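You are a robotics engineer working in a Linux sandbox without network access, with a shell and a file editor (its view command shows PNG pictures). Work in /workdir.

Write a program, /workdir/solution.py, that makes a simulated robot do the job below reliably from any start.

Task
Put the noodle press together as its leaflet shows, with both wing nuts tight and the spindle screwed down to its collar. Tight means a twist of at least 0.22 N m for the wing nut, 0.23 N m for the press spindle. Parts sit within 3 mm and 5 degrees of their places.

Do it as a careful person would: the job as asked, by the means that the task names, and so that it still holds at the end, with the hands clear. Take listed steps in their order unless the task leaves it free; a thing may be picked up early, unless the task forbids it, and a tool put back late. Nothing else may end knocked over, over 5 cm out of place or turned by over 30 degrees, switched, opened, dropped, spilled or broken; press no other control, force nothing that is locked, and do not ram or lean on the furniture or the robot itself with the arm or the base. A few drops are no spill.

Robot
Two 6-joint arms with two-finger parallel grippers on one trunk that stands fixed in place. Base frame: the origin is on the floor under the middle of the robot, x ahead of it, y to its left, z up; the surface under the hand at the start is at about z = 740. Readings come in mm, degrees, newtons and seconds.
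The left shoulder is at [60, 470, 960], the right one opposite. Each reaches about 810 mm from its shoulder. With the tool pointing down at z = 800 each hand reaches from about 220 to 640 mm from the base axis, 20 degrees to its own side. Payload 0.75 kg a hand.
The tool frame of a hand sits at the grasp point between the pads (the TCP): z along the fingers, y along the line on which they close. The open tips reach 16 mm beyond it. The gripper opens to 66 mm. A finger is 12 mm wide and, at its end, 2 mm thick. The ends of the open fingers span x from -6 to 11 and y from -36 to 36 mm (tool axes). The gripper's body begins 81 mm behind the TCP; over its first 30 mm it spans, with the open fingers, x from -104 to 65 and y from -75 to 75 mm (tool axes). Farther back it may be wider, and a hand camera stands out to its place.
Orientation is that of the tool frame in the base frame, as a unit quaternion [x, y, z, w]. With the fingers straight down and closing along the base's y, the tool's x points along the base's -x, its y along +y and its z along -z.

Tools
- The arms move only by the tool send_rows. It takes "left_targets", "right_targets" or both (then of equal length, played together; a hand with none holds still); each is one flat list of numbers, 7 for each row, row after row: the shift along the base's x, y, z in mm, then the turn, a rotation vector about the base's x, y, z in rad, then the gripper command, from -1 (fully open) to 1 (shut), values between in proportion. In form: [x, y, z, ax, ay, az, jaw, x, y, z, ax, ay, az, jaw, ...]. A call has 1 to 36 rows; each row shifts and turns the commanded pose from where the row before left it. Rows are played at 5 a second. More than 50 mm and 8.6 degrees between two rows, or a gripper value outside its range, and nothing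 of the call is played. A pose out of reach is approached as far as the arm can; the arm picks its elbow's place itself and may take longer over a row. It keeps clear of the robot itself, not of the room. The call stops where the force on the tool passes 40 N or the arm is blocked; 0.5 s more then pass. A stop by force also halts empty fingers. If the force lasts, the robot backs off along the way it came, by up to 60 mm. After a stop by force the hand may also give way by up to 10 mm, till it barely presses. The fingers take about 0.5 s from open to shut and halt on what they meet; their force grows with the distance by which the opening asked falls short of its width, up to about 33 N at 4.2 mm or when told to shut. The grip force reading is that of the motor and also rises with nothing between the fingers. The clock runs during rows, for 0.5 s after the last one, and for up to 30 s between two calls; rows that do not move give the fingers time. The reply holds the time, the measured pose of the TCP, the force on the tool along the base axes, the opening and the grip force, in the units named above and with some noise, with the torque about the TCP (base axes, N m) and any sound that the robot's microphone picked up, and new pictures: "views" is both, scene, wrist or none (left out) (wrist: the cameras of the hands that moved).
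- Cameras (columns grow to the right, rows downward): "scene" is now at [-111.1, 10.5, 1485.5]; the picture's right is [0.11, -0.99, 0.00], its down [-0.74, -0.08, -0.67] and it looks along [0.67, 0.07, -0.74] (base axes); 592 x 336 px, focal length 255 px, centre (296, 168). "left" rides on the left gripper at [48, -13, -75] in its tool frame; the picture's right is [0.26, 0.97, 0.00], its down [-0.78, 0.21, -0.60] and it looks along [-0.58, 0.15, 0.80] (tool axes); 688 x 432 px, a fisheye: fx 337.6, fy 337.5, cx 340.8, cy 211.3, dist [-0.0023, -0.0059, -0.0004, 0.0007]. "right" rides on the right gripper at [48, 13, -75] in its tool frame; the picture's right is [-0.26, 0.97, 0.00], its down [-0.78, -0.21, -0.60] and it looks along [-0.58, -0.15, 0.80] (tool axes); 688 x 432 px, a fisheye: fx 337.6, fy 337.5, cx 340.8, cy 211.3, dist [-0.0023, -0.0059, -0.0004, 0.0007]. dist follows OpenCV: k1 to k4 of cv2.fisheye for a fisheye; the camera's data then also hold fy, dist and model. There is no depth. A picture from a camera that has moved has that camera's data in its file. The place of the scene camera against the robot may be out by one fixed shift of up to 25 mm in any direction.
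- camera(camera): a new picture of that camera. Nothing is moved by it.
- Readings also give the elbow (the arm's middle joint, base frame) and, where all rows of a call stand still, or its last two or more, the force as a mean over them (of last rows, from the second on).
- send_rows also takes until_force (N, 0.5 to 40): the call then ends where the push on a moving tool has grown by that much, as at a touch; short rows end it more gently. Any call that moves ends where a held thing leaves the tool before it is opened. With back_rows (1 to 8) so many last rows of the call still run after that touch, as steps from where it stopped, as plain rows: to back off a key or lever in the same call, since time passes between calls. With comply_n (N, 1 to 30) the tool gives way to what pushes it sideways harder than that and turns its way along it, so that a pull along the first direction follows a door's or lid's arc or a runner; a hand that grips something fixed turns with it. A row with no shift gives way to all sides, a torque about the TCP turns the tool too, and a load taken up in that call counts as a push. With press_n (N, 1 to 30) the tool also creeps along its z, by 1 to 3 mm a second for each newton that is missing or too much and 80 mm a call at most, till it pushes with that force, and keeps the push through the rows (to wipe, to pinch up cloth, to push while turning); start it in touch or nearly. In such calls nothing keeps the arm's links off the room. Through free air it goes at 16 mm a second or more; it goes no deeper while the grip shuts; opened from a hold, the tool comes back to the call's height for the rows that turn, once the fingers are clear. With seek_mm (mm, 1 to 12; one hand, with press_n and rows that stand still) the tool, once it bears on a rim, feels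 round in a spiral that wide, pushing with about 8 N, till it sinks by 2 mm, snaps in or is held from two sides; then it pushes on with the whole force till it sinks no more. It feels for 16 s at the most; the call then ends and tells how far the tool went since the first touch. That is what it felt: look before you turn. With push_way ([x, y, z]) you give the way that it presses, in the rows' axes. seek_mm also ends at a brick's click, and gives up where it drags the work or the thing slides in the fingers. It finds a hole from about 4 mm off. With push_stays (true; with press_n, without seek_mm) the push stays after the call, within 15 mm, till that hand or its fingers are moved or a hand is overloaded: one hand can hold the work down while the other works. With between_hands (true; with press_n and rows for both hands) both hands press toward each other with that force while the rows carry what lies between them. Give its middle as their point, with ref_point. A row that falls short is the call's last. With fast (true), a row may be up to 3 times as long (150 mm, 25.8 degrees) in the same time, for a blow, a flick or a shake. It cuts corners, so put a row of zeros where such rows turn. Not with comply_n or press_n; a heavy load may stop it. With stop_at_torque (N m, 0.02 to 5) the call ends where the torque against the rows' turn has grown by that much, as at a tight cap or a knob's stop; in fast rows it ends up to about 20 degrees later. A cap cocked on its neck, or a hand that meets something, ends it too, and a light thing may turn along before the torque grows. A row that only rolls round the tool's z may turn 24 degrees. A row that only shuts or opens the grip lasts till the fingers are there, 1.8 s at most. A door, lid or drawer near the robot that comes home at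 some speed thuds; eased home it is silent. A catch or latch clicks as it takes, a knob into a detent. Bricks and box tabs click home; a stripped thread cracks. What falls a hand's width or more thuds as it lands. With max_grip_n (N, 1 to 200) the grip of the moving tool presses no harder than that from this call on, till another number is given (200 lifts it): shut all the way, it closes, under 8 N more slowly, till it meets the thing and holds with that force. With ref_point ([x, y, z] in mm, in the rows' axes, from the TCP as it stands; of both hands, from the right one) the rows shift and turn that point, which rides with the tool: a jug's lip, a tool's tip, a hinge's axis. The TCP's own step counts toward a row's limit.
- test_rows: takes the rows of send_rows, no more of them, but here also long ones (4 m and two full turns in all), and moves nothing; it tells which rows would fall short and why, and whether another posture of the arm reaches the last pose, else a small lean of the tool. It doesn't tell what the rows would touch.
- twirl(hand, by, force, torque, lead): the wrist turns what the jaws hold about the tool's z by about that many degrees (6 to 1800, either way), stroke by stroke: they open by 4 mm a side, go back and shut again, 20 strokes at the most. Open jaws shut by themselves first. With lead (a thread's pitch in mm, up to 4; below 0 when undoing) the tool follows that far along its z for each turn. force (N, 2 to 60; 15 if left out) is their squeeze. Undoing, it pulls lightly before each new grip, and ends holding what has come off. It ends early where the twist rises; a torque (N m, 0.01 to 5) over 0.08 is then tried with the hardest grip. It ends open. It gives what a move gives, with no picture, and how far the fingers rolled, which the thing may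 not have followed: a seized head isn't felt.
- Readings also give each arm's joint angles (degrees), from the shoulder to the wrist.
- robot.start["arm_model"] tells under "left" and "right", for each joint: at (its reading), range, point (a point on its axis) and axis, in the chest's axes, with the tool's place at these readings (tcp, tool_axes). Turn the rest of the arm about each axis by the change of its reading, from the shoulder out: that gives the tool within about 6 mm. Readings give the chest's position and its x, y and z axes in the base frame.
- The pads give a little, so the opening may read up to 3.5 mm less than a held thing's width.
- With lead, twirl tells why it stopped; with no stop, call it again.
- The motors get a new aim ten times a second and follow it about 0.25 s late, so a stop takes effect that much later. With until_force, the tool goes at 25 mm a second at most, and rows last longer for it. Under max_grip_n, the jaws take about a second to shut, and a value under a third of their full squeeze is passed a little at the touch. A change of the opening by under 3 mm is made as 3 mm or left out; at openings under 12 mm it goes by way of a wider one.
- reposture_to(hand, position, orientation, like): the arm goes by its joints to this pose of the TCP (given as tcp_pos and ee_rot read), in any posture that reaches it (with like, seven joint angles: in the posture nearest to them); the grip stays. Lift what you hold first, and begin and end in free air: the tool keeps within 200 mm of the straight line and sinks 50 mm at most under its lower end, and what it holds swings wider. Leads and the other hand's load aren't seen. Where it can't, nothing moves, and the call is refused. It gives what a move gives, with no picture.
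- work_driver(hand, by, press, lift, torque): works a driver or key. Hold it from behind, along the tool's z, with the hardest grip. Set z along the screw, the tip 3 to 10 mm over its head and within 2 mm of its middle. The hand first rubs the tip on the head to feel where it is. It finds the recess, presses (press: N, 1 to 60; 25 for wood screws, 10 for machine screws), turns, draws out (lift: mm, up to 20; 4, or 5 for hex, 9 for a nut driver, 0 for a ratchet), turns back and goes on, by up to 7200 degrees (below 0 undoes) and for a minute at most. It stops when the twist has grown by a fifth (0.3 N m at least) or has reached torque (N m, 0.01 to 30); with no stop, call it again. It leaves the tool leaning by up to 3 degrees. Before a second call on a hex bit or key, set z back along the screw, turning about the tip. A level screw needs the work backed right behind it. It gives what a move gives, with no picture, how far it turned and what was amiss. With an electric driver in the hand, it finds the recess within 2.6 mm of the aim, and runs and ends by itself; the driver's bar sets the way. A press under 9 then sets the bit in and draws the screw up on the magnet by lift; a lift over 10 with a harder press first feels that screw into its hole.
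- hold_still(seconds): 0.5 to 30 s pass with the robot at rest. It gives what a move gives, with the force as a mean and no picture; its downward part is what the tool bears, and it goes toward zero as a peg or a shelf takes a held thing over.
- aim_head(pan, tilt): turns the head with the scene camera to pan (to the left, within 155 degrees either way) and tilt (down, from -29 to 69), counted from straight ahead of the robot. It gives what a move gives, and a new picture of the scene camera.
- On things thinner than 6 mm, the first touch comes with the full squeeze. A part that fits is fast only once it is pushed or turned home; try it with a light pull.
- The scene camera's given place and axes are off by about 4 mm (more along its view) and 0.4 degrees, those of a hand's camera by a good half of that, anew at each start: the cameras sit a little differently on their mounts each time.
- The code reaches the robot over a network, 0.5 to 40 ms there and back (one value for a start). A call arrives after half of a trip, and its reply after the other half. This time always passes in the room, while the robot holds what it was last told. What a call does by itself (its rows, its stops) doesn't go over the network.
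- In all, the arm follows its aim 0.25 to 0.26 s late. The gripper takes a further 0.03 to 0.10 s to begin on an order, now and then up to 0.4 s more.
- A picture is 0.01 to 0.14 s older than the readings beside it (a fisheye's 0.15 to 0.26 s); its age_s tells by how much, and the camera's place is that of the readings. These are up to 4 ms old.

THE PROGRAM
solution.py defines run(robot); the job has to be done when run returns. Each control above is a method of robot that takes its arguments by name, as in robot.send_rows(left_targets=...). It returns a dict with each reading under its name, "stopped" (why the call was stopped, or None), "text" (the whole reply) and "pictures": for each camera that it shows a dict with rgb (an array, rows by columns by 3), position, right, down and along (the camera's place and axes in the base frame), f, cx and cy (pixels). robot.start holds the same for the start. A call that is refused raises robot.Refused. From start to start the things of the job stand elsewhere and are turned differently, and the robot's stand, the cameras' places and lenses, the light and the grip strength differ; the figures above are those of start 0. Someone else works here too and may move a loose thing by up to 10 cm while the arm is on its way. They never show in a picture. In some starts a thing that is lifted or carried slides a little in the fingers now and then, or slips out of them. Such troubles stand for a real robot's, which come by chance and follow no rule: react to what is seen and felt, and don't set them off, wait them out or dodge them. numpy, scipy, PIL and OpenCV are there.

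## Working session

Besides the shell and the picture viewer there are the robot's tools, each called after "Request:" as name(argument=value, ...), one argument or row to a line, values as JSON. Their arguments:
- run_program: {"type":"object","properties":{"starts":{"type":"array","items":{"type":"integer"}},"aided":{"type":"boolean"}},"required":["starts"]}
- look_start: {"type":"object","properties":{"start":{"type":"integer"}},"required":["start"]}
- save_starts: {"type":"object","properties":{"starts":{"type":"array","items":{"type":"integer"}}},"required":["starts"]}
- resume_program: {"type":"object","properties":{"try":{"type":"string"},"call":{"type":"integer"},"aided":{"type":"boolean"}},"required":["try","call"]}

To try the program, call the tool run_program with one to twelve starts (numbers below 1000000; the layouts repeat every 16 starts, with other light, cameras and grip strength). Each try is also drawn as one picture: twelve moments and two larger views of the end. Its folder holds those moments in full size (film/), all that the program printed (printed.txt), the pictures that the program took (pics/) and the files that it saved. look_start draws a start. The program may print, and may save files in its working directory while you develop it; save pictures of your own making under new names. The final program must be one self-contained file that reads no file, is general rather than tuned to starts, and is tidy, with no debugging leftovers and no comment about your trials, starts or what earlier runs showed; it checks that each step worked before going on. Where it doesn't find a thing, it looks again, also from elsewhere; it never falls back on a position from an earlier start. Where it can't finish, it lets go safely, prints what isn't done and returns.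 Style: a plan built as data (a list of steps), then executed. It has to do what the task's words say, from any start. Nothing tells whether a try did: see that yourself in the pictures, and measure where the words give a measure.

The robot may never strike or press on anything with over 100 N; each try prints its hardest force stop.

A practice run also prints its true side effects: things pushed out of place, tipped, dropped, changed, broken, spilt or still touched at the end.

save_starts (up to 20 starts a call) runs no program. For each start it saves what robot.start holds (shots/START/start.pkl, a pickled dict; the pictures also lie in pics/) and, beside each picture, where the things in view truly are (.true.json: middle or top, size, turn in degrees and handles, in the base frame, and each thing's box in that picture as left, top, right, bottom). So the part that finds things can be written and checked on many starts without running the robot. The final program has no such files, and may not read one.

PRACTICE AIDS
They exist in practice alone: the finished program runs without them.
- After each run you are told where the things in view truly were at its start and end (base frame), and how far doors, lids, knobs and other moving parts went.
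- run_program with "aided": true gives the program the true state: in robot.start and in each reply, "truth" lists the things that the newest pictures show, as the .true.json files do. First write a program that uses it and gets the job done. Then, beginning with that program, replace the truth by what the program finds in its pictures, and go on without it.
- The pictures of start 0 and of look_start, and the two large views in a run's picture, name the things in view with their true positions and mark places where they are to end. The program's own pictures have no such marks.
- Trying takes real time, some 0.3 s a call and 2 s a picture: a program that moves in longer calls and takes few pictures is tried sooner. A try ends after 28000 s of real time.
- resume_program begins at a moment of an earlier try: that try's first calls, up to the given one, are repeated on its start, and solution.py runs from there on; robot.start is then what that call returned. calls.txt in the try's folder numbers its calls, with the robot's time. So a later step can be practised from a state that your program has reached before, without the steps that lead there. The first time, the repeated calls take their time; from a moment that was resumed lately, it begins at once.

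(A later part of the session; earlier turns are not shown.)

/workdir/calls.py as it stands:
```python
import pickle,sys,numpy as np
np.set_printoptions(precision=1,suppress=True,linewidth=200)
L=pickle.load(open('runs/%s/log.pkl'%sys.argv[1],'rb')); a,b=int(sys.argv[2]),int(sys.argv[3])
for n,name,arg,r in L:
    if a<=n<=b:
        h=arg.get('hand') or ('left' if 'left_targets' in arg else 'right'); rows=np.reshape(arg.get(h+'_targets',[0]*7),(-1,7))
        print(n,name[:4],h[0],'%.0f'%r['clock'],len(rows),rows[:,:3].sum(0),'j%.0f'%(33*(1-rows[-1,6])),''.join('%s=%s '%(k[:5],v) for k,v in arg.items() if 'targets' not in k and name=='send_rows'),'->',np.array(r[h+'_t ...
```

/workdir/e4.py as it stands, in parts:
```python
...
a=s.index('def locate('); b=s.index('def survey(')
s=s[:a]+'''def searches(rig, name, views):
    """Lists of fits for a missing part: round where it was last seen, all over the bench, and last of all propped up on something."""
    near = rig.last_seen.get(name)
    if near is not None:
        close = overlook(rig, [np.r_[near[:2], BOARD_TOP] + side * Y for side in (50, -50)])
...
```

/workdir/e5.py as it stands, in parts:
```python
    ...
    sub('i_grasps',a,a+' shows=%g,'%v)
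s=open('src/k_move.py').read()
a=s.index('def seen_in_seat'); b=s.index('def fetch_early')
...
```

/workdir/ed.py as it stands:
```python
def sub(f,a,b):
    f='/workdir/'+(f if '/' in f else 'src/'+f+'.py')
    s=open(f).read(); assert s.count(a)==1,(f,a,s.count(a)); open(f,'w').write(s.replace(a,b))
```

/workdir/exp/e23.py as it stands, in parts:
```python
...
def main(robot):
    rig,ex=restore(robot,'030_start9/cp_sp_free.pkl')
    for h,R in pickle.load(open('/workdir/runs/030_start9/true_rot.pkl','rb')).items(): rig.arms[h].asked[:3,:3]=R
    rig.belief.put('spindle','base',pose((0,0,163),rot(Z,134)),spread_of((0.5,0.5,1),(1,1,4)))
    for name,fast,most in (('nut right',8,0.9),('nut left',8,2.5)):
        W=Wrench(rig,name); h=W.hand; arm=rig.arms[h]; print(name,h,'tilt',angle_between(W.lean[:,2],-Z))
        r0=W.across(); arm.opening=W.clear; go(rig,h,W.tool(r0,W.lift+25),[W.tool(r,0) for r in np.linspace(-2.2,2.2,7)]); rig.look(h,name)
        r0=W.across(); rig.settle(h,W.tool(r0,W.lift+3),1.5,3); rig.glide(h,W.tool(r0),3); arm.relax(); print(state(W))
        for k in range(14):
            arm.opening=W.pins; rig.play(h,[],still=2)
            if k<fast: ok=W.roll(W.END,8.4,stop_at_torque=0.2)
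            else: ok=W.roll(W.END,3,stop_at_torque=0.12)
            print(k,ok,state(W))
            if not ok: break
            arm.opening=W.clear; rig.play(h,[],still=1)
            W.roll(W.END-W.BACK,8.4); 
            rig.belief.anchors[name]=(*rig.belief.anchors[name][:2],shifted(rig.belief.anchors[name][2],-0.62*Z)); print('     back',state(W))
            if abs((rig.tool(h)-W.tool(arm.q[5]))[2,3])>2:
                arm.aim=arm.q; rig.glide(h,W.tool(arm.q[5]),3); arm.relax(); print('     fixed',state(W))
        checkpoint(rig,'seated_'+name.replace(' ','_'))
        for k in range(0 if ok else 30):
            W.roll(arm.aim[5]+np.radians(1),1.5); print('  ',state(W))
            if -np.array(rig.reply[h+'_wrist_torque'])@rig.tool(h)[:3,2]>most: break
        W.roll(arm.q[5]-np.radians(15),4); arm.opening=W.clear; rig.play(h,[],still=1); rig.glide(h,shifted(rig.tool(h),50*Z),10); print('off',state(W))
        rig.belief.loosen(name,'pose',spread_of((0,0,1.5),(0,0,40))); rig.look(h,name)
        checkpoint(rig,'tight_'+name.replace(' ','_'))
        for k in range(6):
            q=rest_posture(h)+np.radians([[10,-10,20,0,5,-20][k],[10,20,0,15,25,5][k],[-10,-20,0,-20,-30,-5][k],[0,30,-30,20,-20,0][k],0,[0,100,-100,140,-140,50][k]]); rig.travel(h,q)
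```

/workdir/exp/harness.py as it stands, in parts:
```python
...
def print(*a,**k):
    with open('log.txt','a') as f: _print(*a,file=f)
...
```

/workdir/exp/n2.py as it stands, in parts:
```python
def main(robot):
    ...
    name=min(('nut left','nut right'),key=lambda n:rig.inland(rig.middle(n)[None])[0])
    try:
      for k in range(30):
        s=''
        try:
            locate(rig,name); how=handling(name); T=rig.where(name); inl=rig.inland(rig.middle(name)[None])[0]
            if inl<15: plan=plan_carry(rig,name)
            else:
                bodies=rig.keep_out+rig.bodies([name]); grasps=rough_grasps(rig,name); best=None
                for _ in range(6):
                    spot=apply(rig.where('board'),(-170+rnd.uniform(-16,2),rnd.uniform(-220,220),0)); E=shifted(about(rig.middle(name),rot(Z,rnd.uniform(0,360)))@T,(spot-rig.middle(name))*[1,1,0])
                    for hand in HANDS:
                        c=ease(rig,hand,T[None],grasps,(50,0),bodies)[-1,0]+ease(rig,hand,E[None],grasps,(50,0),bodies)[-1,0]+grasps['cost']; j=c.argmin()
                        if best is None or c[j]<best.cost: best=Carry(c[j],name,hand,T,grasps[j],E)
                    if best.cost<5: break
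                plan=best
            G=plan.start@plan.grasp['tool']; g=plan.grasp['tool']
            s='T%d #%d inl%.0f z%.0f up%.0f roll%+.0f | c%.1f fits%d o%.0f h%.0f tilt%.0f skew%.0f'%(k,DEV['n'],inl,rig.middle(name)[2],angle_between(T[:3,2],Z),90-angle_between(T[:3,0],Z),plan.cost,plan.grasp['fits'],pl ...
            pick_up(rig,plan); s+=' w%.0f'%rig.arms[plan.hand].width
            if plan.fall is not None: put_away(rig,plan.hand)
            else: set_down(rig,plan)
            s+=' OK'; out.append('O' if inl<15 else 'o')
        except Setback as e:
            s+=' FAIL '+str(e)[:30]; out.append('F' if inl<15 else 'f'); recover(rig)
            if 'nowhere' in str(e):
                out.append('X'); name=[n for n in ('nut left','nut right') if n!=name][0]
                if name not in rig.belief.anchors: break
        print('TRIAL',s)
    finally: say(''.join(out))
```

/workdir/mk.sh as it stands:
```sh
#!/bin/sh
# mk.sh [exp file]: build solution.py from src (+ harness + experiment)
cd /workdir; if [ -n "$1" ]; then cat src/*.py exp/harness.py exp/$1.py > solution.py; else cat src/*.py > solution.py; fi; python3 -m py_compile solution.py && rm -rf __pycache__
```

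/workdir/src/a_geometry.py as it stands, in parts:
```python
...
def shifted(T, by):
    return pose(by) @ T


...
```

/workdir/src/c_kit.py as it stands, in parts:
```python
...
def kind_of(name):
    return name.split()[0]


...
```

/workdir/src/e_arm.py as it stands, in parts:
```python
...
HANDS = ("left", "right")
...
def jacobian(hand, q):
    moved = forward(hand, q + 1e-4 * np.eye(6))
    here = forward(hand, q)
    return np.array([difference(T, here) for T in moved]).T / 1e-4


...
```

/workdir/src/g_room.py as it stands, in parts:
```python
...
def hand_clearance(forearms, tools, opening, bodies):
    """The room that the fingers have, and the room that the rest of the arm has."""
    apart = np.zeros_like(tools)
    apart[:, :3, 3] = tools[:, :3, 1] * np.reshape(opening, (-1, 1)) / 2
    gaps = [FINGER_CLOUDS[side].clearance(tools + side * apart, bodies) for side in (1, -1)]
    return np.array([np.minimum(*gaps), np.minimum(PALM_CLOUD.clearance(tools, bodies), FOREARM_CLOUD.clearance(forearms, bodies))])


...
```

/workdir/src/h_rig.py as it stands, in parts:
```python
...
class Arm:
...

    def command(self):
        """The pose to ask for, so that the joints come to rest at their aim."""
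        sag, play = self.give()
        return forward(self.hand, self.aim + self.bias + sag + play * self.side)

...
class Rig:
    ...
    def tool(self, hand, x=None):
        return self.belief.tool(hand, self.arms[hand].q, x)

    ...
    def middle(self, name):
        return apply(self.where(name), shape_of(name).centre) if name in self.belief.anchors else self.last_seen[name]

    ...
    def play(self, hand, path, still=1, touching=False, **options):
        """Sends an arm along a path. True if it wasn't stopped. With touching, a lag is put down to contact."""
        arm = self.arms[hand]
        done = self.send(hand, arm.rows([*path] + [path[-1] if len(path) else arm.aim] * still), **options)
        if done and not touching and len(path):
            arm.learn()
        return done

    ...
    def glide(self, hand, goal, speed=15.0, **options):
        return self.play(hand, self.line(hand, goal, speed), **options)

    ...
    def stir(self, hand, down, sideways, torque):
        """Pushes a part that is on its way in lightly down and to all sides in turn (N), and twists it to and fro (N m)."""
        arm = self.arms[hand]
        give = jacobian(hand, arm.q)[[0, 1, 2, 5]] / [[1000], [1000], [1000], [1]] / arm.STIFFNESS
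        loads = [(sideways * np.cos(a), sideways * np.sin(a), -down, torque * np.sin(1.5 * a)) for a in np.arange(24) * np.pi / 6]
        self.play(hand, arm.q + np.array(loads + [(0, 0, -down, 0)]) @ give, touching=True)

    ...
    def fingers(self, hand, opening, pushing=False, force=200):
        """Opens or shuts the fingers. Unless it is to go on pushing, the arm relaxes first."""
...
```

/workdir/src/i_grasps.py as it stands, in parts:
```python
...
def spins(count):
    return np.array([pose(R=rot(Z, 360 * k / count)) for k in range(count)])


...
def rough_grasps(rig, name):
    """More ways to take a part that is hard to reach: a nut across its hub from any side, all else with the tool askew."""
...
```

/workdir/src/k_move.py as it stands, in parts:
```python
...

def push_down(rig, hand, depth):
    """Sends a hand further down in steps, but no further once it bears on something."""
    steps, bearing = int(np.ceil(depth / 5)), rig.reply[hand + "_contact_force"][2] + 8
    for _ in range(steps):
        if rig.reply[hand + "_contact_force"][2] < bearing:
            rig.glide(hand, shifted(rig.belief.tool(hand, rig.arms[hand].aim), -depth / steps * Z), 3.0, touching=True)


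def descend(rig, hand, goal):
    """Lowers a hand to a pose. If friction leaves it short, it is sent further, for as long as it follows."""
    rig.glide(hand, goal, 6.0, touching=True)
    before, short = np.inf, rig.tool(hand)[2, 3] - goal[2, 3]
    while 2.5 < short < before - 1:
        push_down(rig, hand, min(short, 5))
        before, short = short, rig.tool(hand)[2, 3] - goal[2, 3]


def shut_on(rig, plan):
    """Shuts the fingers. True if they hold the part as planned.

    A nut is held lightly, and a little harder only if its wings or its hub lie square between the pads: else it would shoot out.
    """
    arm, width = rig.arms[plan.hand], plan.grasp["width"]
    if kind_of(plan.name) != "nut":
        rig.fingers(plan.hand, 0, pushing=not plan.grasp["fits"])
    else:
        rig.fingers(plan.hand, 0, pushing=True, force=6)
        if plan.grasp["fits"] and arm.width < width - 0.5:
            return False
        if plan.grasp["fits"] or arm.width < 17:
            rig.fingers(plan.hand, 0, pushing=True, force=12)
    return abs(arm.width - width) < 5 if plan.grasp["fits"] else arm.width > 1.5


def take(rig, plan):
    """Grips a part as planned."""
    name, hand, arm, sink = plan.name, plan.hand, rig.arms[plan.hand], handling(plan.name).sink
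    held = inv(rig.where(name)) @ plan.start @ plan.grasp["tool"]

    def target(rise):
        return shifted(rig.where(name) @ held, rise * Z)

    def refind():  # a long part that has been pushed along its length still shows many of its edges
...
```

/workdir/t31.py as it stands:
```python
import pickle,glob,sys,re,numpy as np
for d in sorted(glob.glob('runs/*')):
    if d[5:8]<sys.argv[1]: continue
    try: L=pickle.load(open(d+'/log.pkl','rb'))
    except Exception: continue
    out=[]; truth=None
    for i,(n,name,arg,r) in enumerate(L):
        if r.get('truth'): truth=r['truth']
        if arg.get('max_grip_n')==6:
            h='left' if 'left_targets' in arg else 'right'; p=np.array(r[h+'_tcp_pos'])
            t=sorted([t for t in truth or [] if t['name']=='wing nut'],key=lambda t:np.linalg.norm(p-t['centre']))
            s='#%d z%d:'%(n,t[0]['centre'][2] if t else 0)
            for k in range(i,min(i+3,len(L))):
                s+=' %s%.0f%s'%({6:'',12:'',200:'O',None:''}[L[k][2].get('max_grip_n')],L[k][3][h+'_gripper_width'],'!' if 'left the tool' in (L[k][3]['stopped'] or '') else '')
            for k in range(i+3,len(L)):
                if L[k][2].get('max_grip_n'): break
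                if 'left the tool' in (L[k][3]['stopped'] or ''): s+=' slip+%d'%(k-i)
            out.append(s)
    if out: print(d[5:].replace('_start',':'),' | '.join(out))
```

Request:
run_program(
  starts=[114,131,117,123,126,111],
  aided=true,
)

```text
start 114: the program ran to its end; ended at 1197 s after 439 calls; force stops 0; side effects: press board is still touched; press nut2 is still touched; picture: runs/054_start114/film.png
truly, at the start (base frame, mm): cradle plate middle [342.0, 290.0, 759.0], turned -90.0 degrees; noodle die middle [578.0, 184.0, 764.0], turned 144.0 degrees; press barrel middle [572.0, 295.0, 789.0], turned -90.0 degrees; piston middle [512.0, 365.0, 781.0], turned -90.0 degrees; spacer sleeve middle [527.0, -157.0, 807.0], turned -90.0 degrees; spacer sleeve middle [527.0, -207.0, 807.0], turned -90.0 degrees; cross bar middle [432.0, 290.0, 760.0], turned -90.0 degrees; wing nut middle [589.0, -24.0, 760.0], turned -71.0 degrees; wing nut middle [292.0, -44.0, 760.0], turned 84.0 degrees; press spindle middle [527.0, -265.0, 803.0], turned 0.0 degrees; press base middle [457.0, 40.0, 857.0], turned -90.0 degrees; noodle press board middle [457.0, 40.0, 746.0], turned -90.0 degrees; drying stand middle [527.0, -215.0, 775.0], turned -90.0 degrees
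truly, at the end (base frame, mm): cradle plate middle [344.0, 291.0, 759.0], turned -89.0 degrees; noodle die middle [578.0, 184.0, 764.0], turned 144.0 degrees; press barrel middle [572.0, 295.0, 789.0], turned -90.0 degrees; piston middle [512.0, 365.0, 781.0], turned -90.0 degrees; spacer sleeve middle [527.0, -157.0, 807.0], turned -90.0 degrees; spacer sleeve middle [527.0, -207.0, 807.0], turned -90.0 degrees; cross bar middle [432.0, 290.0, 760.0], turned -90.0 degrees; wing nut middle [589.0, -25.0, 760.0], turned -71.0 degrees; wing nut middle [279.0, 194.0, 750.0], turned 146.0 degrees; press spindle middle [527.0, -265.0, 803.0], turned 0.0 degrees; press base middle [457.0, 40.0, 857.0], turned -90.0 degrees; noodle press board middle [457.0, 40.0, 746.0], turned -90.0 degrees; drying stand middle [527.0, -215.0, 775.0], turned -90.0 degrees
sim s by step 0:18 1:54 
FoOoOoOoOoOfoFFF
("send_rows", **{hand + "_targets": part.ravel().tolist()}, **options)
  File "solution.py", line 2701, in call
    if time.time()-DEV.setdefault('t0',time.time())>DEV.get('limit',4500): raise TimeoutError('real time')
                                                                           ^^^^^^^^^^^^^^^^^^^^^^^^^^^^^^^
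TimeoutError: real time

real 1711 s, cpu 216, calls 439, 304 MB

start 131: the program ran to its end; ended at 1315 s after 407 calls; force stops 0; side effects: none; picture: runs/054_start131/film.png
truly, at the start (base frame, mm): cradle plate middle [276.0, 287.0, 759.0], turned -110.0 degrees; noodle die middle [256.0, -68.0, 764.0], turned 1.0 degrees; press barrel middle [443.0, 227.0, 789.0], turned -15.0 degrees; piston middle [438.0, 337.0, 781.0], turned 103.0 degrees; spacer sleeve middle [477.0, -207.0, 807.0], turned -90.0 degrees; spacer sleeve middle [477.0, -257.0, 807.0], turned -90.0 degrees; cross bar middle [375.0, 318.0, 760.0], turned 86.0 degrees; wing nut middle [221.0, 31.0, 748.0], turned -109.0 degrees; wing nut middle [394.0, -243.0, 761.0], turned -118.0 degrees; press spindle middle [477.0, -315.0, 803.0], turned 0.0 degrees; press base middle [407.0, -10.0, 857.0], turned -90.0 degrees; noodle press board middle [407.0, -10.0, 746.0], turned -90.0 degrees; drying stand middle [477.0, -265.0, 775.0], turned -90.0 degrees; noodle press leaflet middle [722.0, -21.0, 873.0], turned -91.0 degrees
truly, at the end (base frame, mm): cradle plate middle [276.0, 287.0, 759.0], turned -110.0 degrees; noodle die middle [273.0, -3.0, 764.0], turned 0.0 degrees; press barrel middle [443.0, 227.0, 789.0], turned -15.0 degrees; piston middle [438.0, 337.0, 781.0], turned 103.0 degrees; spacer sleeve middle [477.0, -207.0, 807.0], turned -90.0 degrees; spacer sleeve middle [477.0, -257.0, 807.0], turned -90.0 degrees; cross bar middle [375.0, 318.0, 760.0], turned 86.0 degrees; wing nut middle [243.0, 26.0, 760.0], turned -150.0 degrees; wing nut middle [395.0, -240.0, 760.0], turned -118.0 degrees; press spindle middle [477.0, -315.0, 803.0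], turned 0.0 degrees; press base middle [407.0, -10.0, 857.0], turned -90.0 degrees; noodle press board middle [407.0, -10.0, 746.0], turned -90.0 degrees; drying stand middle [477.0, -265.0, 775.0], turned -90.0 degrees
sim s by step 0:20 1:96 
FFOoOoOfoFFO
("send_rows", **{hand + "_targets": part.ravel().tolist()}, **options)
  File "solution.py", line 2701, in call
    if time.time()-DEV.setdefault('t0',time.time())>DEV.get('limit',4500): raise TimeoutError('real time')
                                                                           ^^^^^^^^^^^^^^^^^^^^^^^^^^^^^^^
TimeoutError: real time

real 1701 s, cpu 270, calls 407, 455 MB

start 117: the program ran to its end; ended at 1199 s after 442 calls; force stops 0; side effects: press nut1 is still touched; picture: runs/054_start117/film.png
truly, at the start (base frame, mm): cradle plate middle [292.0, 140.0, 759.0], turned -90.0 degrees; noodle die middle [467.0, 70.0, 764.0], turned -90.0 degrees; press barrel middle [526.0, 224.0, 789.0], turned 179.0 degrees; piston middle [430.0, 303.0, 769.0], turned -20.0 degrees; spacer sleeve middle [477.0, -307.0, 807.0], turned -90.0 degrees; spacer sleeve middle [477.0, -357.0, 807.0], turned -90.0 degrees; cross bar middle [362.0, 159.0, 760.0], turned -95.0 degrees; wing nut middle [228.0, -178.0, 750.0], turned 0.0 degrees; wing nut middle [374.0, -344.0, 761.0], turned -167.0 degrees; press spindle middle [477.0, -415.0, 803.0], turned 0.0 degrees; press base middle [407.0, -110.0, 857.0], turned -90.0 degrees; noodle press board middle [407.0, -110.0, 746.0], turned -90.0 degrees; drying stand middle [477.0, -365.0, 775.0], turned -90.0 degrees; noodle press leaflet middle [721.0, -92.0, 873.0], turned -89.0 degrees
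truly, at the end (base frame, mm): cradle plate middle [292.0, 140.0, 759.0], turned -90.0 degrees; noodle die middle [467.0, 70.0, 764.0], turned -90.0 degrees; press barrel middle [526.0, 224.0, 789.0], turned 179.0 degrees; piston middle [430.0, 303.0, 769.0], turned -20.0 degrees; spacer sleeve middle [477.0, -307.0, 807.0], turned -90.0 degrees; spacer sleeve middle [477.0, -357.0, 807.0], turned -90.0 degrees; cross bar middle [362.0, 159.0, 760.0], turned -95.0 degrees; wing nut middle [225.0, -29.0, 785.0], turned -165.0 degrees; wing nut middle [377.0, -344.0, 760.0], turned -167.0 degrees; press spindle middle [477.0, -415.0, 803.0], turned 0.0 degrees; press base middle [407.0, -110.0, 857.0], turned -90.0 degrees; noodle press board middle [407.0, -110.0, 746.0], turned -90.0 degrees; staff t-shirt middle [574.0, 422.0, 784.0], its own corners (two of the hem, then the upper outer ends) [[480.0, 414.0, 744.0], [584.0, 441.0, 742.0], [493.0, 293.0, 752.0], [504.0, 482.0, 741.0]], the middle of its top edge [685.0, 390.0, 745.0], 12% lying open; folded staff t-shirt middle [407.0, 681.0, 769.0], turned -89.0 degrees; folded staff t-shirt middle [402.0, 675.0, 750.0], turned -91.0 degrees; drying stand middle [477.0, -365.0, 775.0], turned -90.0 degrees
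sim s by step 0:19 1:54 
OoOoFOoFOoOoFOoO
("send_rows", **{hand + "_targets": part.ravel().tolist()}, **options)
  File "solution.py", line 2701, in call
    if time.time()-DEV.setdefault('t0',time.time())>DEV.get('limit',4500): raise TimeoutError('real time')
                                                                           ^^^^^^^^^^^^^^^^^^^^^^^^^^^^^^^
TimeoutError: real time

real 1704 s, cpu 251, calls 442, 315 MB

start 123: the program ran to its end; ended at 1293 s after 444 calls; force stops 0; side effects: press nut1 is still touched; picture: runs/054_start123/film.png
truly, at the start (base frame, mm): cradle plate middle [323.0, 373.0, 759.0], turned 95.0 degrees; noodle die middle [304.0, 92.0, 764.0], turned -161.0 degrees; press barrel middle [568.0, 408.0, 789.0], turned -42.0 degrees; piston middle [397.0, 515.0, 760.0], turned -176.0 degrees; spacer sleeve middle [527.0, -107.0, 807.0], turned -90.0 degrees; spacer sleeve middle [527.0, -157.0, 807.0], turned -90.0 degrees; cross bar middle [432.0, 340.0, 760.0], turned -90.0 degrees; wing nut middle [427.0, -45.0, 761.0], turned 176.0 degrees; wing nut middle [281.0, -47.0, 750.0], turned 60.0 degrees; press spindle middle [527.0, -215.0, 803.0], turned 0.0 degrees; staff t-shirt middle [624.0, 622.0, 784.0], its own corners (two of the hem, then the upper outer ends) [[530.0, 614.0, 744.0], [635.0, 641.0, 742.0], [544.0, 493.0, 752.0], [554.0, 682.0, 741.0]], the middle of its top edge [735.0, 590.0, 745.0], 12% lying open; press base middle [457.0, 90.0, 857.0], turned -90.0 degrees; noodle press board middle [457.0, 90.0, 746.0], turned -90.0 degrees
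truly, at the end (base frame, mm): cradle plate middle [323.0, 373.0, 759.0], turned 95.0 degrees; noodle die middle [304.0, 92.0, 764.0], turned -160.0 degrees; press barrel middle [568.0, 408.0, 789.0], turned -42.0 degrees; piston middle [397.0, 515.0, 760.0], turned -176.0 degrees; spacer sleeve middle [527.0, -107.0, 807.0], turned -90.0 degrees; spacer sleeve middle [527.0, -157.0, 807.0], turned -90.0 degrees; cross bar middle [432.0, 340.0, 760.0], turned -90.0 degrees; wing nut middle [278.0, 38.0, 774.0], turned 38.0 degrees; wing nut middle [293.0, 85.0, 776.0], turned 30.0 degrees; press spindle middle [527.0, -215.0, 803.0], turned 0.0 degrees; press base middle [457.0, 90.0, 857.0], turned -90.0 degrees; noodle press board middle [457.0, 90.0, 746.0], turned -90.0 degrees; drying stand middle [527.0, -165.0, 775.0], turned -90.0 degrees
sim s by step 0:17 1:93 
FOfoOoFOoFFFFX
("send_rows", **{hand + "_targets": part.ravel().tolist()}, **options)
  File "solution.py", line 2701, in call
    if time.time()-DEV.setdefault('t0',time.time())>DEV.get('limit',4500): raise TimeoutError('real time')
                                                                           ^^^^^^^^^^^^^^^^^^^^^^^^^^^^^^^
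TimeoutError: real time

real 1703 s, cpu 292, calls 444, 449 MB

start 126: the program ran to its end; ended at 1236 s after 433 calls; force stops 0; side effects: press nut2 is still touched; picture: runs/054_start126/film.png
truly, at the start (base frame, mm): cradle plate middle [385.0, 322.0, 759.0], turned -85.0 degrees; noodle die middle [326.0, 77.0, 760.0], turned -18.0 degrees; press barrel middle [531.0, 398.0, 777.0], turned -179.0 degrees; piston middle [622.0, 334.0, 781.0], turned 162.0 degrees; spacer sleeve middle [577.0, -207.0, 807.0], turned -90.0 degrees; spacer sleeve middle [577.0, -257.0, 807.0], turned -90.0 degrees; cross bar middle [554.0, 266.0, 760.0], turned 81.0 degrees; wing nut middle [460.0, -389.0, 750.0], turned 97.0 degrees; wing nut middle [399.0, -45.0, 761.0], turned -86.0 degrees; press spindle middle [577.0, -315.0, 803.0], turned 0.0 degrees; press base middle [507.0, -10.0, 857.0], turned -90.0 degrees; noodle press board middle [507.0, -10.0, 746.0], turned -90.0 degrees; drying stand middle [577.0, -265.0, 775.0], turned -90.0 degrees; staff t-shirt middle [674.0, 522.0, 784.0], its own corners (two of the hem, then the upper outer ends) [[580.0, 514.0, 744.0], [685.0, 541.0, 742.0], [594.0, 393.0, 752.0], [604.0, 582.0, 741.0]], the middle of its top edge [785.0, 490.0, 745.0], 12% lying open
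truly, at the end (base frame, mm): cradle plate middle [385.0, 322.0, 759.0], turned -85.0 degrees; noodle die middle [313.0, 66.0, 757.0], turned 25.0 degrees; press barrel middle [531.0, 398.0, 777.0], turned -179.0 degrees; piston middle [622.0, 334.0, 781.0], turned 162.0 degrees; spacer sleeve middle [577.0, -207.0, 807.0], turned -90.0 degrees; spacer sleeve middle [577.0, -257.0, 807.0], turned -90.0 degrees; cross bar middle [554.0, 266.0, 760.0], turned 81.0 degrees; wing nut middle [303.0, 59.0, 766.0], turned 46.0 degrees; wing nut middle [374.0, -18.0, 816.0], turned 103.0 degrees; press spindle middle [577.0, -315.0, 803.0], turned 0.0 degrees; press base middle [507.0, -10.0, 857.0], turned -90.0 degrees; noodle press board middle [507.0, -10.0, 746.0], turned -90.0 degrees; drying stand middle [577.0, -265.0, 775.0], turned -90.0 degrees; noodle press leaflet middle [822.0, -72.0, 873.0], turned -81.0 degrees
sim s by step 0:20 1:100 
FOofXoFOoOoFOoOo
("send_rows", **{hand + "_targets": part.ravel().tolist()}, **options)
  File "solution.py", line 2701, in call
    if time.time()-DEV.setdefault('t0',time.time())>DEV.get('limit',4500): raise TimeoutError('real time')
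                                                                           ^^^^^^^^^^^^^^^^^^^^^^^^^^^^^^^
TimeoutError: real time

real 1703 s, cpu 297, calls 433, 443 MB

start 111: the program ran to its end; ended at 1013 s after 307 calls; force stops 0; side effects: none; picture: runs/054_start111/film.png
truly, at the start (base frame, mm): cradle plate middle [292.0, 339.0, 759.0], turned -99.0 degrees; noodle die middle [241.0, 171.0, 764.0], turned -30.0 degrees; press barrel middle [491.0, 299.0, 789.0], turned -90.0 degrees; piston middle [472.0, 369.0, 781.0], turned -135.0 degrees; spacer sleeve middle [477.0, -157.0, 807.0], turned -90.0 degrees; spacer sleeve middle [477.0, -207.0, 807.0], turned -90.0 degrees; cross bar middle [382.0, 290.0, 760.0], turned -90.0 degrees; wing nut middle [224.0, -36.0, 749.0], turned 63.0 degrees; wing nut middle [282.0, 85.0, 761.0], turned 101.0 degrees; press spindle middle [477.0, -265.0, 803.0], turned 0.0 degrees; press base middle [407.0, 40.0, 857.0], turned -90.0 degrees; noodle press board middle [407.0, 40.0, 746.0], turned -90.0 degrees; drying stand middle [477.0, -215.0, 775.0], turned -90.0 degrees; noodle press leaflet middle [730.0, 10.0, 873.0], turned -101.0 degrees; staff t-shirt middle [574.0, 572.0, 784.0], its own corners (two of the hem, then the upper outer ends) [[480.0, 564.0, 744.0], [585.0, 591.0, 742.0], [494.0, 443.0, 752.0], [504.0, 632.0, 741.0]], the middle of its top edge [685.0, 540.0, 745.0], 12% lying open
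truly, at the end (base frame, mm): cradle plate middle [292.0, 339.0, 759.0], turned -99.0 degrees; noodle die middle [241.0, 171.0, 764.0], turned -30.0 degrees; press barrel middle [491.0, 299.0, 789.0], turned -90.0 degrees; piston middle [472.0, 369.0, 781.0], turned -135.0 degrees; spacer sleeve middle [477.0, -157.0, 807.0], turned -90.0 degrees; spacer sleeve middle [477.0, -207.0, 807.0], turned -90.0 degrees; cross bar middle [382.0, 290.0, 760.0], turned -90.0 degrees; wing nut middle [227.0, 221.0, 751.0], turned 106.0 degrees; wing nut middle [281.0, 88.0, 760.0], turned 101.0 degrees; press spindle middle [477.0, -265.0, 803.0], turned 0.0 degrees; press base middle [407.0, 40.0, 857.0], turned -90.0 degrees; noodle press board middle [407.0, 40.0, 746.0], turned -90.0 degrees; drying stand middle [477.0, -215.0, 775.0], turned -90.0 degrees
sim s by step 0:19 1:42 
OoOoFFFFFFFFFFFFFFFFFFFFFFFFFF
real 1255 s, cpu 225, calls 307, 307 MB
```

```bash
cd /workdir && for r in 114 131 117 123 126 111; do echo $r; grep TRIAL runs/054_start$r/log.txt | head -17 | grep -v " inl[0-9][0-9][0-9] .*OK\| inl[2-9][0-9] .*OK" | cut -c7-110 | sed 's/the nut [a-z]*//; s/fits0 //; s/the fingers//'; done; python3 t31.py 054 | sed 's/ z7[0-9]*:/:/g'
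```

```text
114
T0 #27 inl4 z761 up91 roll-19 | c5.8 o42 h12 tilt18 skew7 w12 FAIL  has slipped out 
T2 #81 inl-11 z750 up86 roll+20 | c6.3 o42 h21 tilt0 skew4 w12 OK
T4 #129 inl0 z761 up90 roll-19 | c7.3 o42 h21 tilt12 skew14 w14 OK
T6 #177 inl-14 z749 up90 roll-20 | c6.2 o42 h21 tilt12 skew5 w12 OK
T8 #226 inl3 z761 up91 roll+23 | c5.1 o42 h16 tilt0 skew0 w13 OK
T10 #275 inl-10 z750 up91 roll-22 | c5.3 o42 h16 tilt18 skew1 w16 OK
T11 #300 inl38 z761 up91 roll+18 | c1.6 o42 h12 tilt18 skew0 w12 FAIL  has slipped ou
T13 #356 inl-9 z751 up81 roll-22 | c6.0 o42 h21 tilt6 skew1 FAIL  has slipped out 
T14 #380 inl-9 z751 up80 roll-22 | c6.1 o42 h21 tilt6 skew3 FAIL  has slipped out 
T15 #404 inl-9 z751 up80 roll-22 | c6.0 o42 h21 tilt6 skew2 FAIL  has slipped out 
131
T0 #32 inl-18 z748 up121 roll+2 | c10.3 o42 h21 tilt6 skew55 FAIL  has slipped out o
T1 #62 inl-15 z749 up89 roll+19 | c9.2 o42 h21 tilt48 skew41 FAIL  has slipped out o
T2 #91 inl-16 z749 up89 roll+19 | c6.9 o42 h21 tilt48 skew8 w12 OK
T4 #141 inl-14 z749 up91 roll+20 | c5.6 o42 h16 tilt12 skew2 w12 OK
T6 #191 inl-10 z750 up82 roll+19 | c6.1 o42 h21 tilt30 skew1 w12 OK
T7 #215 inl31 z761 up90 roll-19 | c1.6 o42 h12 tilt18 skew2 FAIL  has slipped out o
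T9 #288 inl-9 z753 up23 roll+4 | c9.3 o58 h16 tilt12 skew74 FAIL  is not where it w
T10 #300 inl-8 z754 up24 roll+6 | c9.2 o42 h21 tilt36 skew42 FAIL  is not where it w
T11 #375 inl-12 z750 up145 roll+1 | c18.2 o58 h16 tilt12 skew77 w40 OK
117
T0 #27 inl-9 z749 up89 roll+22 | c5.3 o42 h16 tilt6 skew1 w14 OK
T2 #77 inl-10 z750 up82 roll-18 | c7.1 o42 h21 tilt18 skew13 w12 OK
T4 #128 inl-8 z751 up79 roll-23 | c7.2 o42 h21 tilt30 skew11 FAIL  has slipped out o
T5 #157 inl-7 z751 up80 roll-21 | c8.3 o42 h21 tilt30 skew24 w12 OK
T7 #207 inl-10 z750 up84 roll+24 | c6.0 o42 h21 tilt6 skew3 FAIL  has slipped out o
T8 #230 inl-11 z750 up84 roll+24 | c6.0 o42 h21 tilt6 skew3 w12 OK
T10 #281 inl-10 z751 up81 roll+23 | c6.5 o42 h21 tilt24 skew4 w11 OK
T12 #328 inl-12 z750 up83 roll+19 | c6.2 o42 h16 tilt18 skew9 w18 FAIL  has slipped ou
T13 #355 inl-9 z751 up82 roll+23 | c7.2 o42 h21 tilt30 skew11 w12 OK
T15 #405 inl-10 z751 up82 roll+21 | c7.9 o42 h21 tilt30 skew21 w12 OK
123
T0 #32 inl-7 z751 up79 roll+24 | c6.3 o42 h21 tilt0 skew1 FAIL  has slipped out o
T1 #62 inl-6 z751 up79 roll+24 | c6.6 o42 h21 tilt0 skew5 w12 OK
T2 #87 inl51 z761 up91 roll-19 | c1.7 o42 h12 tilt0 skew4 w15 FAIL  has slipped out o
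T4 #142 inl-18 z751 up0 roll-0 | c6.4 o42 h21 tilt6 skew7 w17 OK
T6 #211 inl-14 z753 up21 roll+20 | c6.5 o42 h21 tilt18 skew7 FAIL  has slipped out o
T7 #244 inl-14 z754 up23 roll-21 | c6.5 o42 h21 tilt18 skew6 w18 OK
T9 #293 inl-19 z749 up90 roll+16 | c6.8 o42 h21 tilt0 skew5 FAIL  has slipped out o
T10 #317 inl-15 z749 up90 roll+20 | c6.3 o42 h21 tilt0 skew0 FAIL  has slipped out o
T11 #342 inl-13 z749 up90 roll+20 | c10.8 fits1 o52 h17 tilt12 skew80 w39 FAIL  has slipped 
 FAIL  is nowhere to be 
126
T0 #34 inl-10 z751 up89 roll+26 | c6.2 o42 h12 tilt18 skew5 FAIL  has slipped out 
T1 #59 inl-10 z750 up86 roll+23 | c6.0 o42 h12 tilt18 skew6 w12 OK
 FAIL  is nowhere to be
T5 #196 inl-12 z751 up0 roll-0 | c8.0 o42 h21 tilt30 skew31 FAIL  has slipped out o
T6 #221 inl-13 z751 up0 roll-0 | c7.1 o42 h21 tilt12 skew14 w12 OK
T8 #269 inl-9 z751 up78 roll-20 | c6.2 o42 h21 tilt18 skew3 w13 OK
T10 #315 inl-15 z749 up98 roll+2 | c7.5 o42 h21 tilt54 skew9 FAIL  is not where it w
T11 #326 inl-16 z748 up123 roll+0 | c8.2 o42 h21 tilt12 skew9 w13 OK
T13 #373 inl-19 z749 up90 roll-19 | c5.3 o42 h12 tilt0 skew2 w14 OK
111
T0 #26 inl-14 z750 up88 roll+21 | c7.7 o42 h21 tilt36 skew17 w12 OK
T2 #78 inl-0 z761 up89 roll-18 | c6.1 o42 h21 tilt0 skew2 w12 OK
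 FAIL there is no way to take the nu
 FAIL there is no way to take the nu
 FAIL there is no way to take the nu
 FAIL there is no way to take the nu
 FAIL there is no way to take the nu
 FAIL there is no way to take the nu
 FAIL there is no way to take the nu
 FAIL there is no way to take the nu
 FAIL there is no way to take the nu
 FAIL there is no way to take the nu
 FAIL there is no way to take the nu
 FAIL there is no way to take the nu
 FAIL there is no way to take the nu
054:111 #40: 14 14 12 | #64: 13 13 12 | #89: 12 12 12 | #114: 15 12 12
054:114 #39: 18 12 1! | #67: 14 14 14 | #91: 15 12 12 | #117: 17 17 17 | #139: 14 14 14 | #164: 14 14 14 | #188: 12 12 12 | #211: 12 12 12 | #236: 13 13 13 | #262: 12 12 12 | #285: 16 16 16 | #312: 12 12 12 slip+3 | #342: 12 12 12 | #366: 27 5 0 | #390: 27 5 0 | #414: 24 0 0 | #439: 27
054:117 #38: 14 14 14 | #62: 12 12 12 | #89: 14 14 12 | #113: 14 13 13 | #139: 13 13 0! | #169: 12 12 12 | #192: 14 13 13 | #216: 33 12 0 | #241: 14 14 12 | #266: 14 14 14 | #291: 14 13 11 | #316: 20 20 20 | #339: 18 18 0! | #366: 13 13 12 | #391: 12 12 12 | #416: 14 13 12 | #440: 21 21 21
054:123 #47: 18 0 0 | #73: 17 12 12 | #97: 34 15 0 | #128: 12 12 12 | #151: 17 17 17 | #188: 16 16 16 | #230: 38 11 0 | #255: 18 18 17 | #279: 16 16 16 | #303: 19 0 0 | #328: 25 0 0 | #352: 48 39 39 slip+3 | #438: 14 13 13
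054:126 #44: 32 0 0 | #69: 13 12 12 | #92: 12 12 12 | #183: 14 14 14 | #206: 20 0! 0 | #232: 12 12 12 | #256: 13 13 13 | #279: 13 13 13 | #302: 14 14 14 | #336: 13 13 13 | #359: 14 14 12 | #383: 14 14 14 | #406: 13 13 13 | #430: 12 12 12
054:131 #45: 32 12 0 | #75: 17 0! 0 | #102: 12 12 12 | #126: 12 12 12 | #153: 16 15 12 | #176: 14 13 13 | #202: 13 13 12 | #225: 26 0 0 | #275: 14 12 12 | #385: 40 40 40
```

```bash
cd /workdir && python3 calls.py 054_start114 360 368 | cut -c1-150; python3 calls.py 054_start114 86 92 | cut -c1-150;  python3 calls.py 054_start123 298 304 | cut -c1-150; python3 calls.py 054_start126 39 45 | cut -c1-150; python3 calls.py 054_start123 348 356 | cut -c1-150; python3 - <<'E'
import cv2,numpy as np
ims=[cv2.imread('runs/054_start%d/ov%03d.jpg'%n) for n in ((114,360),(123,297),(126,38),(123,346))]
ims=[cv2.resize(i[100:800,200:1200],(700,490)) for i in ims]
cv2.imwrite('pics/a.png',np.vstack([np.hstack(ims[:2]),np.hstack(ims[2:])]))
E
```

```text
360 send l 979 1 [0. 0. 0.] j42 views=wrist  -> [280.6 177.5 787.2] F [1 0 3] w 42.0 
361 send l 982 10 [ 1.1  0.3 -4.5] j42  -> [283.  177.8 783.6] F [1 0 2] w 42.0 
362 send l 984 5 [-1.6 -0.2 -9.6] j42  -> [280.4 177.7 773. ] F [ 0 -1  3] w 42.0 
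363 send l 985 5 [-0.1 -0.1 -3.5] j42  -> [280.  177.3 769.8] F [-1  0  2] w 42.0 
364 send l 987 5 [ 0.  -0.1 -3.4] j42  -> [280.2 177.1 767.7] F [1 0 3] w 42.0 
365 send l 988 5 [ 0.  -0.1 -3.5] j42  -> [280.3 176.9 767.6] F [-2  2 14] w 42.4 
366 send l 994 3 [0. 0. 0.] j0 max_g=6  -> [284.2 183.2 767.8] F [-2  9 20] w 27.3 
367 send l 996 6 [10.6  1.9 44.6] j0  -> [285.  182.2 798.7] F [ 2 -2 -4] w 4.6 
368 send l 999 14 [ 30.9 246.1 265.3] j0  -> [ 319.9  423.7 1065.4] F [ 0 -1 -4] w 0.0 
86 send l 290 10 [-0.5 -1.3 -6.3] j42  -> [275.2  63.9 777.6] F [0 1 2] w 41.7 
87 send l 292 4 [ 6.8 -2.3 -0.8] j42  -> [276.3  63.8 775.7] F [-2  4  2] w 41.7 
88 send l 293 5 [ 0.  -0.2 -3.4] j42  -> [276.4  63.6 772.1] F [-3  7  2] w 41.7 
89 send l 295 5 [ 0.1 -0.1 -3.5] j42  -> [277.   63.3 768.9] F [-3  7  4] w 41.5 
90 send l 296 5 [ 0.  -0.1 -3.5] j42  -> [277.5  62.8 768.9] F [-6  8  8] w 41.0 
91 send l 302 3 [0. 0. 0.] j0 max_g=6  -> [280.   60.8 769.1] F [ 0  0 10] w 15.4 
92 send l 303 3 [0. 0. 0.] j0 max_g=12  -> [276.7  59.6 767.3] F [-4  4  3] w 11.8 
298 send l 816 10 [-0.3 -0.6 -4.7] j42  -> [273.7 206.5 783. ] F [ 2 -1  3] w 42.0 
299 send l 817 5 [-1.2  0.5 -6.9] j42  -> [271.8 206.7 775.4] F [ 2 -2  2] w 42.0 
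300 send l 819 5 [ 0.   0.1 -3.4] j42  -> [271.4 207.2 771.9] F [1 0 3] w 42.0 
301 send l 820 5 [ 0.   0.1 -3.4] j42  -> [271.6 206.9 769.2] F [1 1 6] w 42.0 
302 send l 822 5 [ 0.   0.  -3.4] j42  -> [271.8 207.  769.1] F [-1  2 19] w 41.8 
303 send l 828 3 [0. 0. 0.] j0 max_g=6  -> [281.5 209.6 769.1] F [ 5  2 14] w 18.6 
304 send l 830 6 [17.2 -2.3 42.3] j0  -> [281.4 211.1 799.9] F [-2  1 -4] w 0.0 
39 send r 164 10 [-4.7 -5.4 -7.7] j42  -> [ 452.7 -396.1  778.9] F [-2  0  1] w 42.0 
40 send r 166 6 [  6.1   0.3 -14.9] j42  -> [ 455.7 -396.6  763.1] F [-4  0  2] w 42.0 
41 send r 168 5 [ 0.   0.  -3.5] j42  -> [ 455.5 -397.   759. ] F [-4  0  3] w 42.0 
42 send r 169 5 [ 0.  -0.1 -3.5] j42  -> [ 455.5 -397.3  755.3] F [-4  0  3] w 42.0 
43 send r 171 5 [-0.1 -0.1 -3.5] j42  -> [ 455.4 -397.3  754.2] F [-6  0  7] w 42.2 
44 send r 177 3 [0. 0. 0.] j0 max_g=6  -> [ 454.5 -397.   753.7] F [-5 -2 11] w 32.2 
45 send r 179 6 [ 3.6  3.4 41.6] j0  -> [ 456.9 -396.2  785. ] F [-1  0 -3] w 0.0 
348 send l 950 5 [ 3.2 -4.7 -6.8] j52  -> [270.2 216.3 771.5] F [-2  4  2] w 52.2 
349 send l 952 5 [-0.2 -0.2 -3.5] j52  -> [270.8 217.3 766. ] F [-2  4  3] w 52.2 
350 send l 954 5 [ 0.   0.1 -3.4] j52  -> [270.6 216.9 762.8] F [-2  4  2] w 52.2 
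351 send l 955 5 [-0.1  0.1 -3.5] j52  -> [270.7 216.8 762.3] F [-4  5 11] w 52.4 
352 send l 961 3 [0. 0. 0.] j0 max_g=6  -> [270.4 218.8 761.5] F [-4 10 15] w 47.6 
353 send l 962 3 [0. 0. 0.] j0 max_g=12  -> [270.9 218.5 761.2] F [-1  7  8] w 39.4 
354 send l 964 6 [ 3.8  2.2 36.3] j0  -> [270.4 219.2 789.5] F [-1  0 -5] w 39.2 
355 send l 970 26 [  17.6 -110.    37.8] j0  -> [292.2 110.  830.2] F [-1  0  0] w 14.6 stopped in row 26 (left hand): the held thing left
356 send l 975 20 [ 24.8 324.8 220.1] j0  -> [ 320.8  427.6 1055.2] F [ 5 -1  3] w 0.0 
```

View /workdir/pics/a.png

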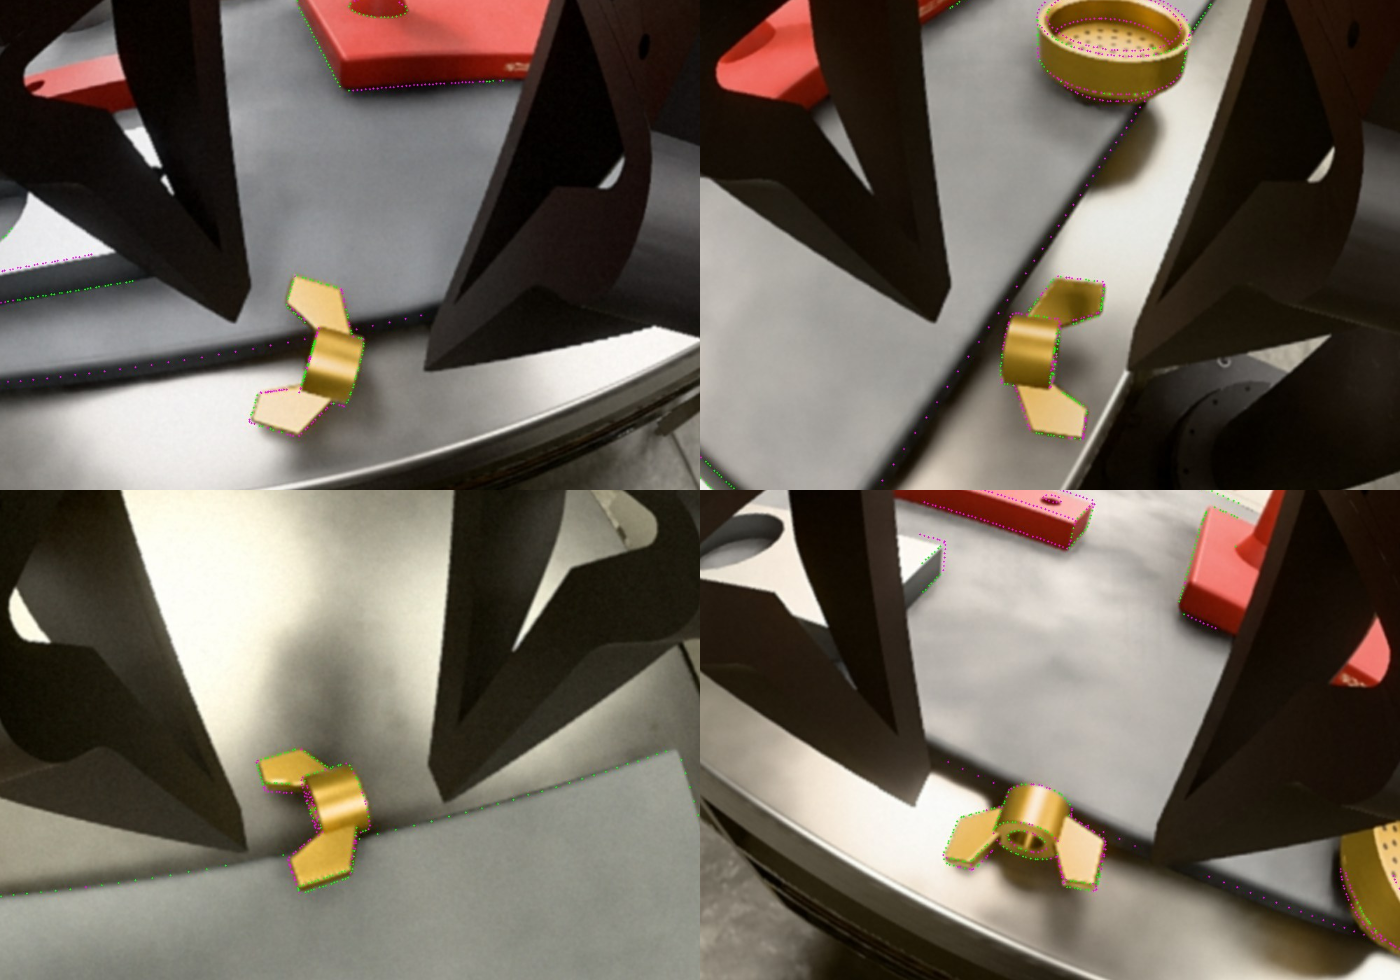

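```bash
cd /workdir && python3 - <<'E'
from ed import sub
s=open('src/k_move.py').read(); a=s.index('def push_down('); b=s.index('def descend(')
s=s[:a]+'''def push_down(rig, hand, depth):
    """Sends a hand further down in steps. If it meets something, it is left bearing lightly on that, so that the fingers can slide."""
    arm, steps, free = rig.arms[hand], int(np.ceil(depth / 5)), rig.reply[hand + "_contact_force"][2]
    for _ in range(steps):
        rig.glide(hand, shifted(rig.belief.tool(hand, arm.aim), -depth / steps * Z), 3.0, still=3, touching=True)
        push = rig.reply[hand + "_contact_force"][2] - free
        if push > 6:
            break
    if push > 3.5:
        rig.play(hand, [arm.aim + (push - newtons) * arm.softness()[2] for newtons in (-2, -2, 0, 2.5)], still=3, touching=True)


'''+s[b:]
open('src/k_move.py','w').write(s)
sub('k_move','''    rig.glide(hand, goal, 6.0, touching=True)
    before''','''    rig.glide(hand, goal, 6.0, still=3, touching=True)
    before''')
sub('h_rig','''    def command(self):''','''    def softness(self):
        """How far the joints give for each newton along x, y and z, and for each N m about z."""
        return jacobian(self.hand, self.q)[[0, 1, 2, 5]] / [[1000], [1000], [1000], [1]] / self.STIFFNESS

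    def command(self):''')
sub('h_rig','''        give = jacobian(hand, arm.q)[[0, 1, 2, 5]] / [[1000], [1000], [1000], [1]] / arm.STIFFNESS
''','')
sub('h_rig',''' @ give, touching=True)''',''' @ arm.softness(), touching=True)''')
s=open('src/k_move.py').read(); a=s.index('    arm, width = rig.arms[plan.hand], plan.grasp["width"]'); b=s.index('def take(')
s=s[:a]+'''    arm, width, fits = rig.arms[plan.hand], plan.grasp["width"], plan.grasp["fits"]
    if kind_of(plan.name) != "nut":
        rig.fingers(plan.hand, 0, pushing=not fits)
    else:
        rig.fingers(plan.hand, 0, pushing=fits, force=6)
        if fits and arm.width < width - 0.5:
            return False
        if fits or arm.width < 17:
            rig.fingers(plan.hand, 0, pushing=fits, force=12)
    return abs(arm.width - width) < 5 if fits else arm.width > 1.5


'''+s[b:]
open('src/k_move.py','w').write(s)
s=open('exp/n2.py').read()
s=s.replace("grasps=rough_grasps(rig,name); best","grasps=np.r_[how.grasps,flipped(how.grasps)]; best").replace("range(6):","range(14):").replace("                    for hand in HANDS:\n","                    if np.linalg.norm(spot-rig.middle('die'))<100: continue\n                    for hand in HANDS:\n").replace("1700","1500")
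s+='''
def flipped(g):
    g=g.copy(); g['tool']=g['first']=spins(2)[1]@g['tool']; return g
'''
s=s.replace("    finally: say","    except TimeoutError: pass\n    finally: say").replace("        print('TRIAL',s)\n","        print('TRIAL',s)\n        if 'no way' in s: name=[n for n in ('nut left','nut right') if n!=name][0]\n")
open('exp/n2.py','w').write(s)
E
./mk.sh n2
```

```text
(no output)
```

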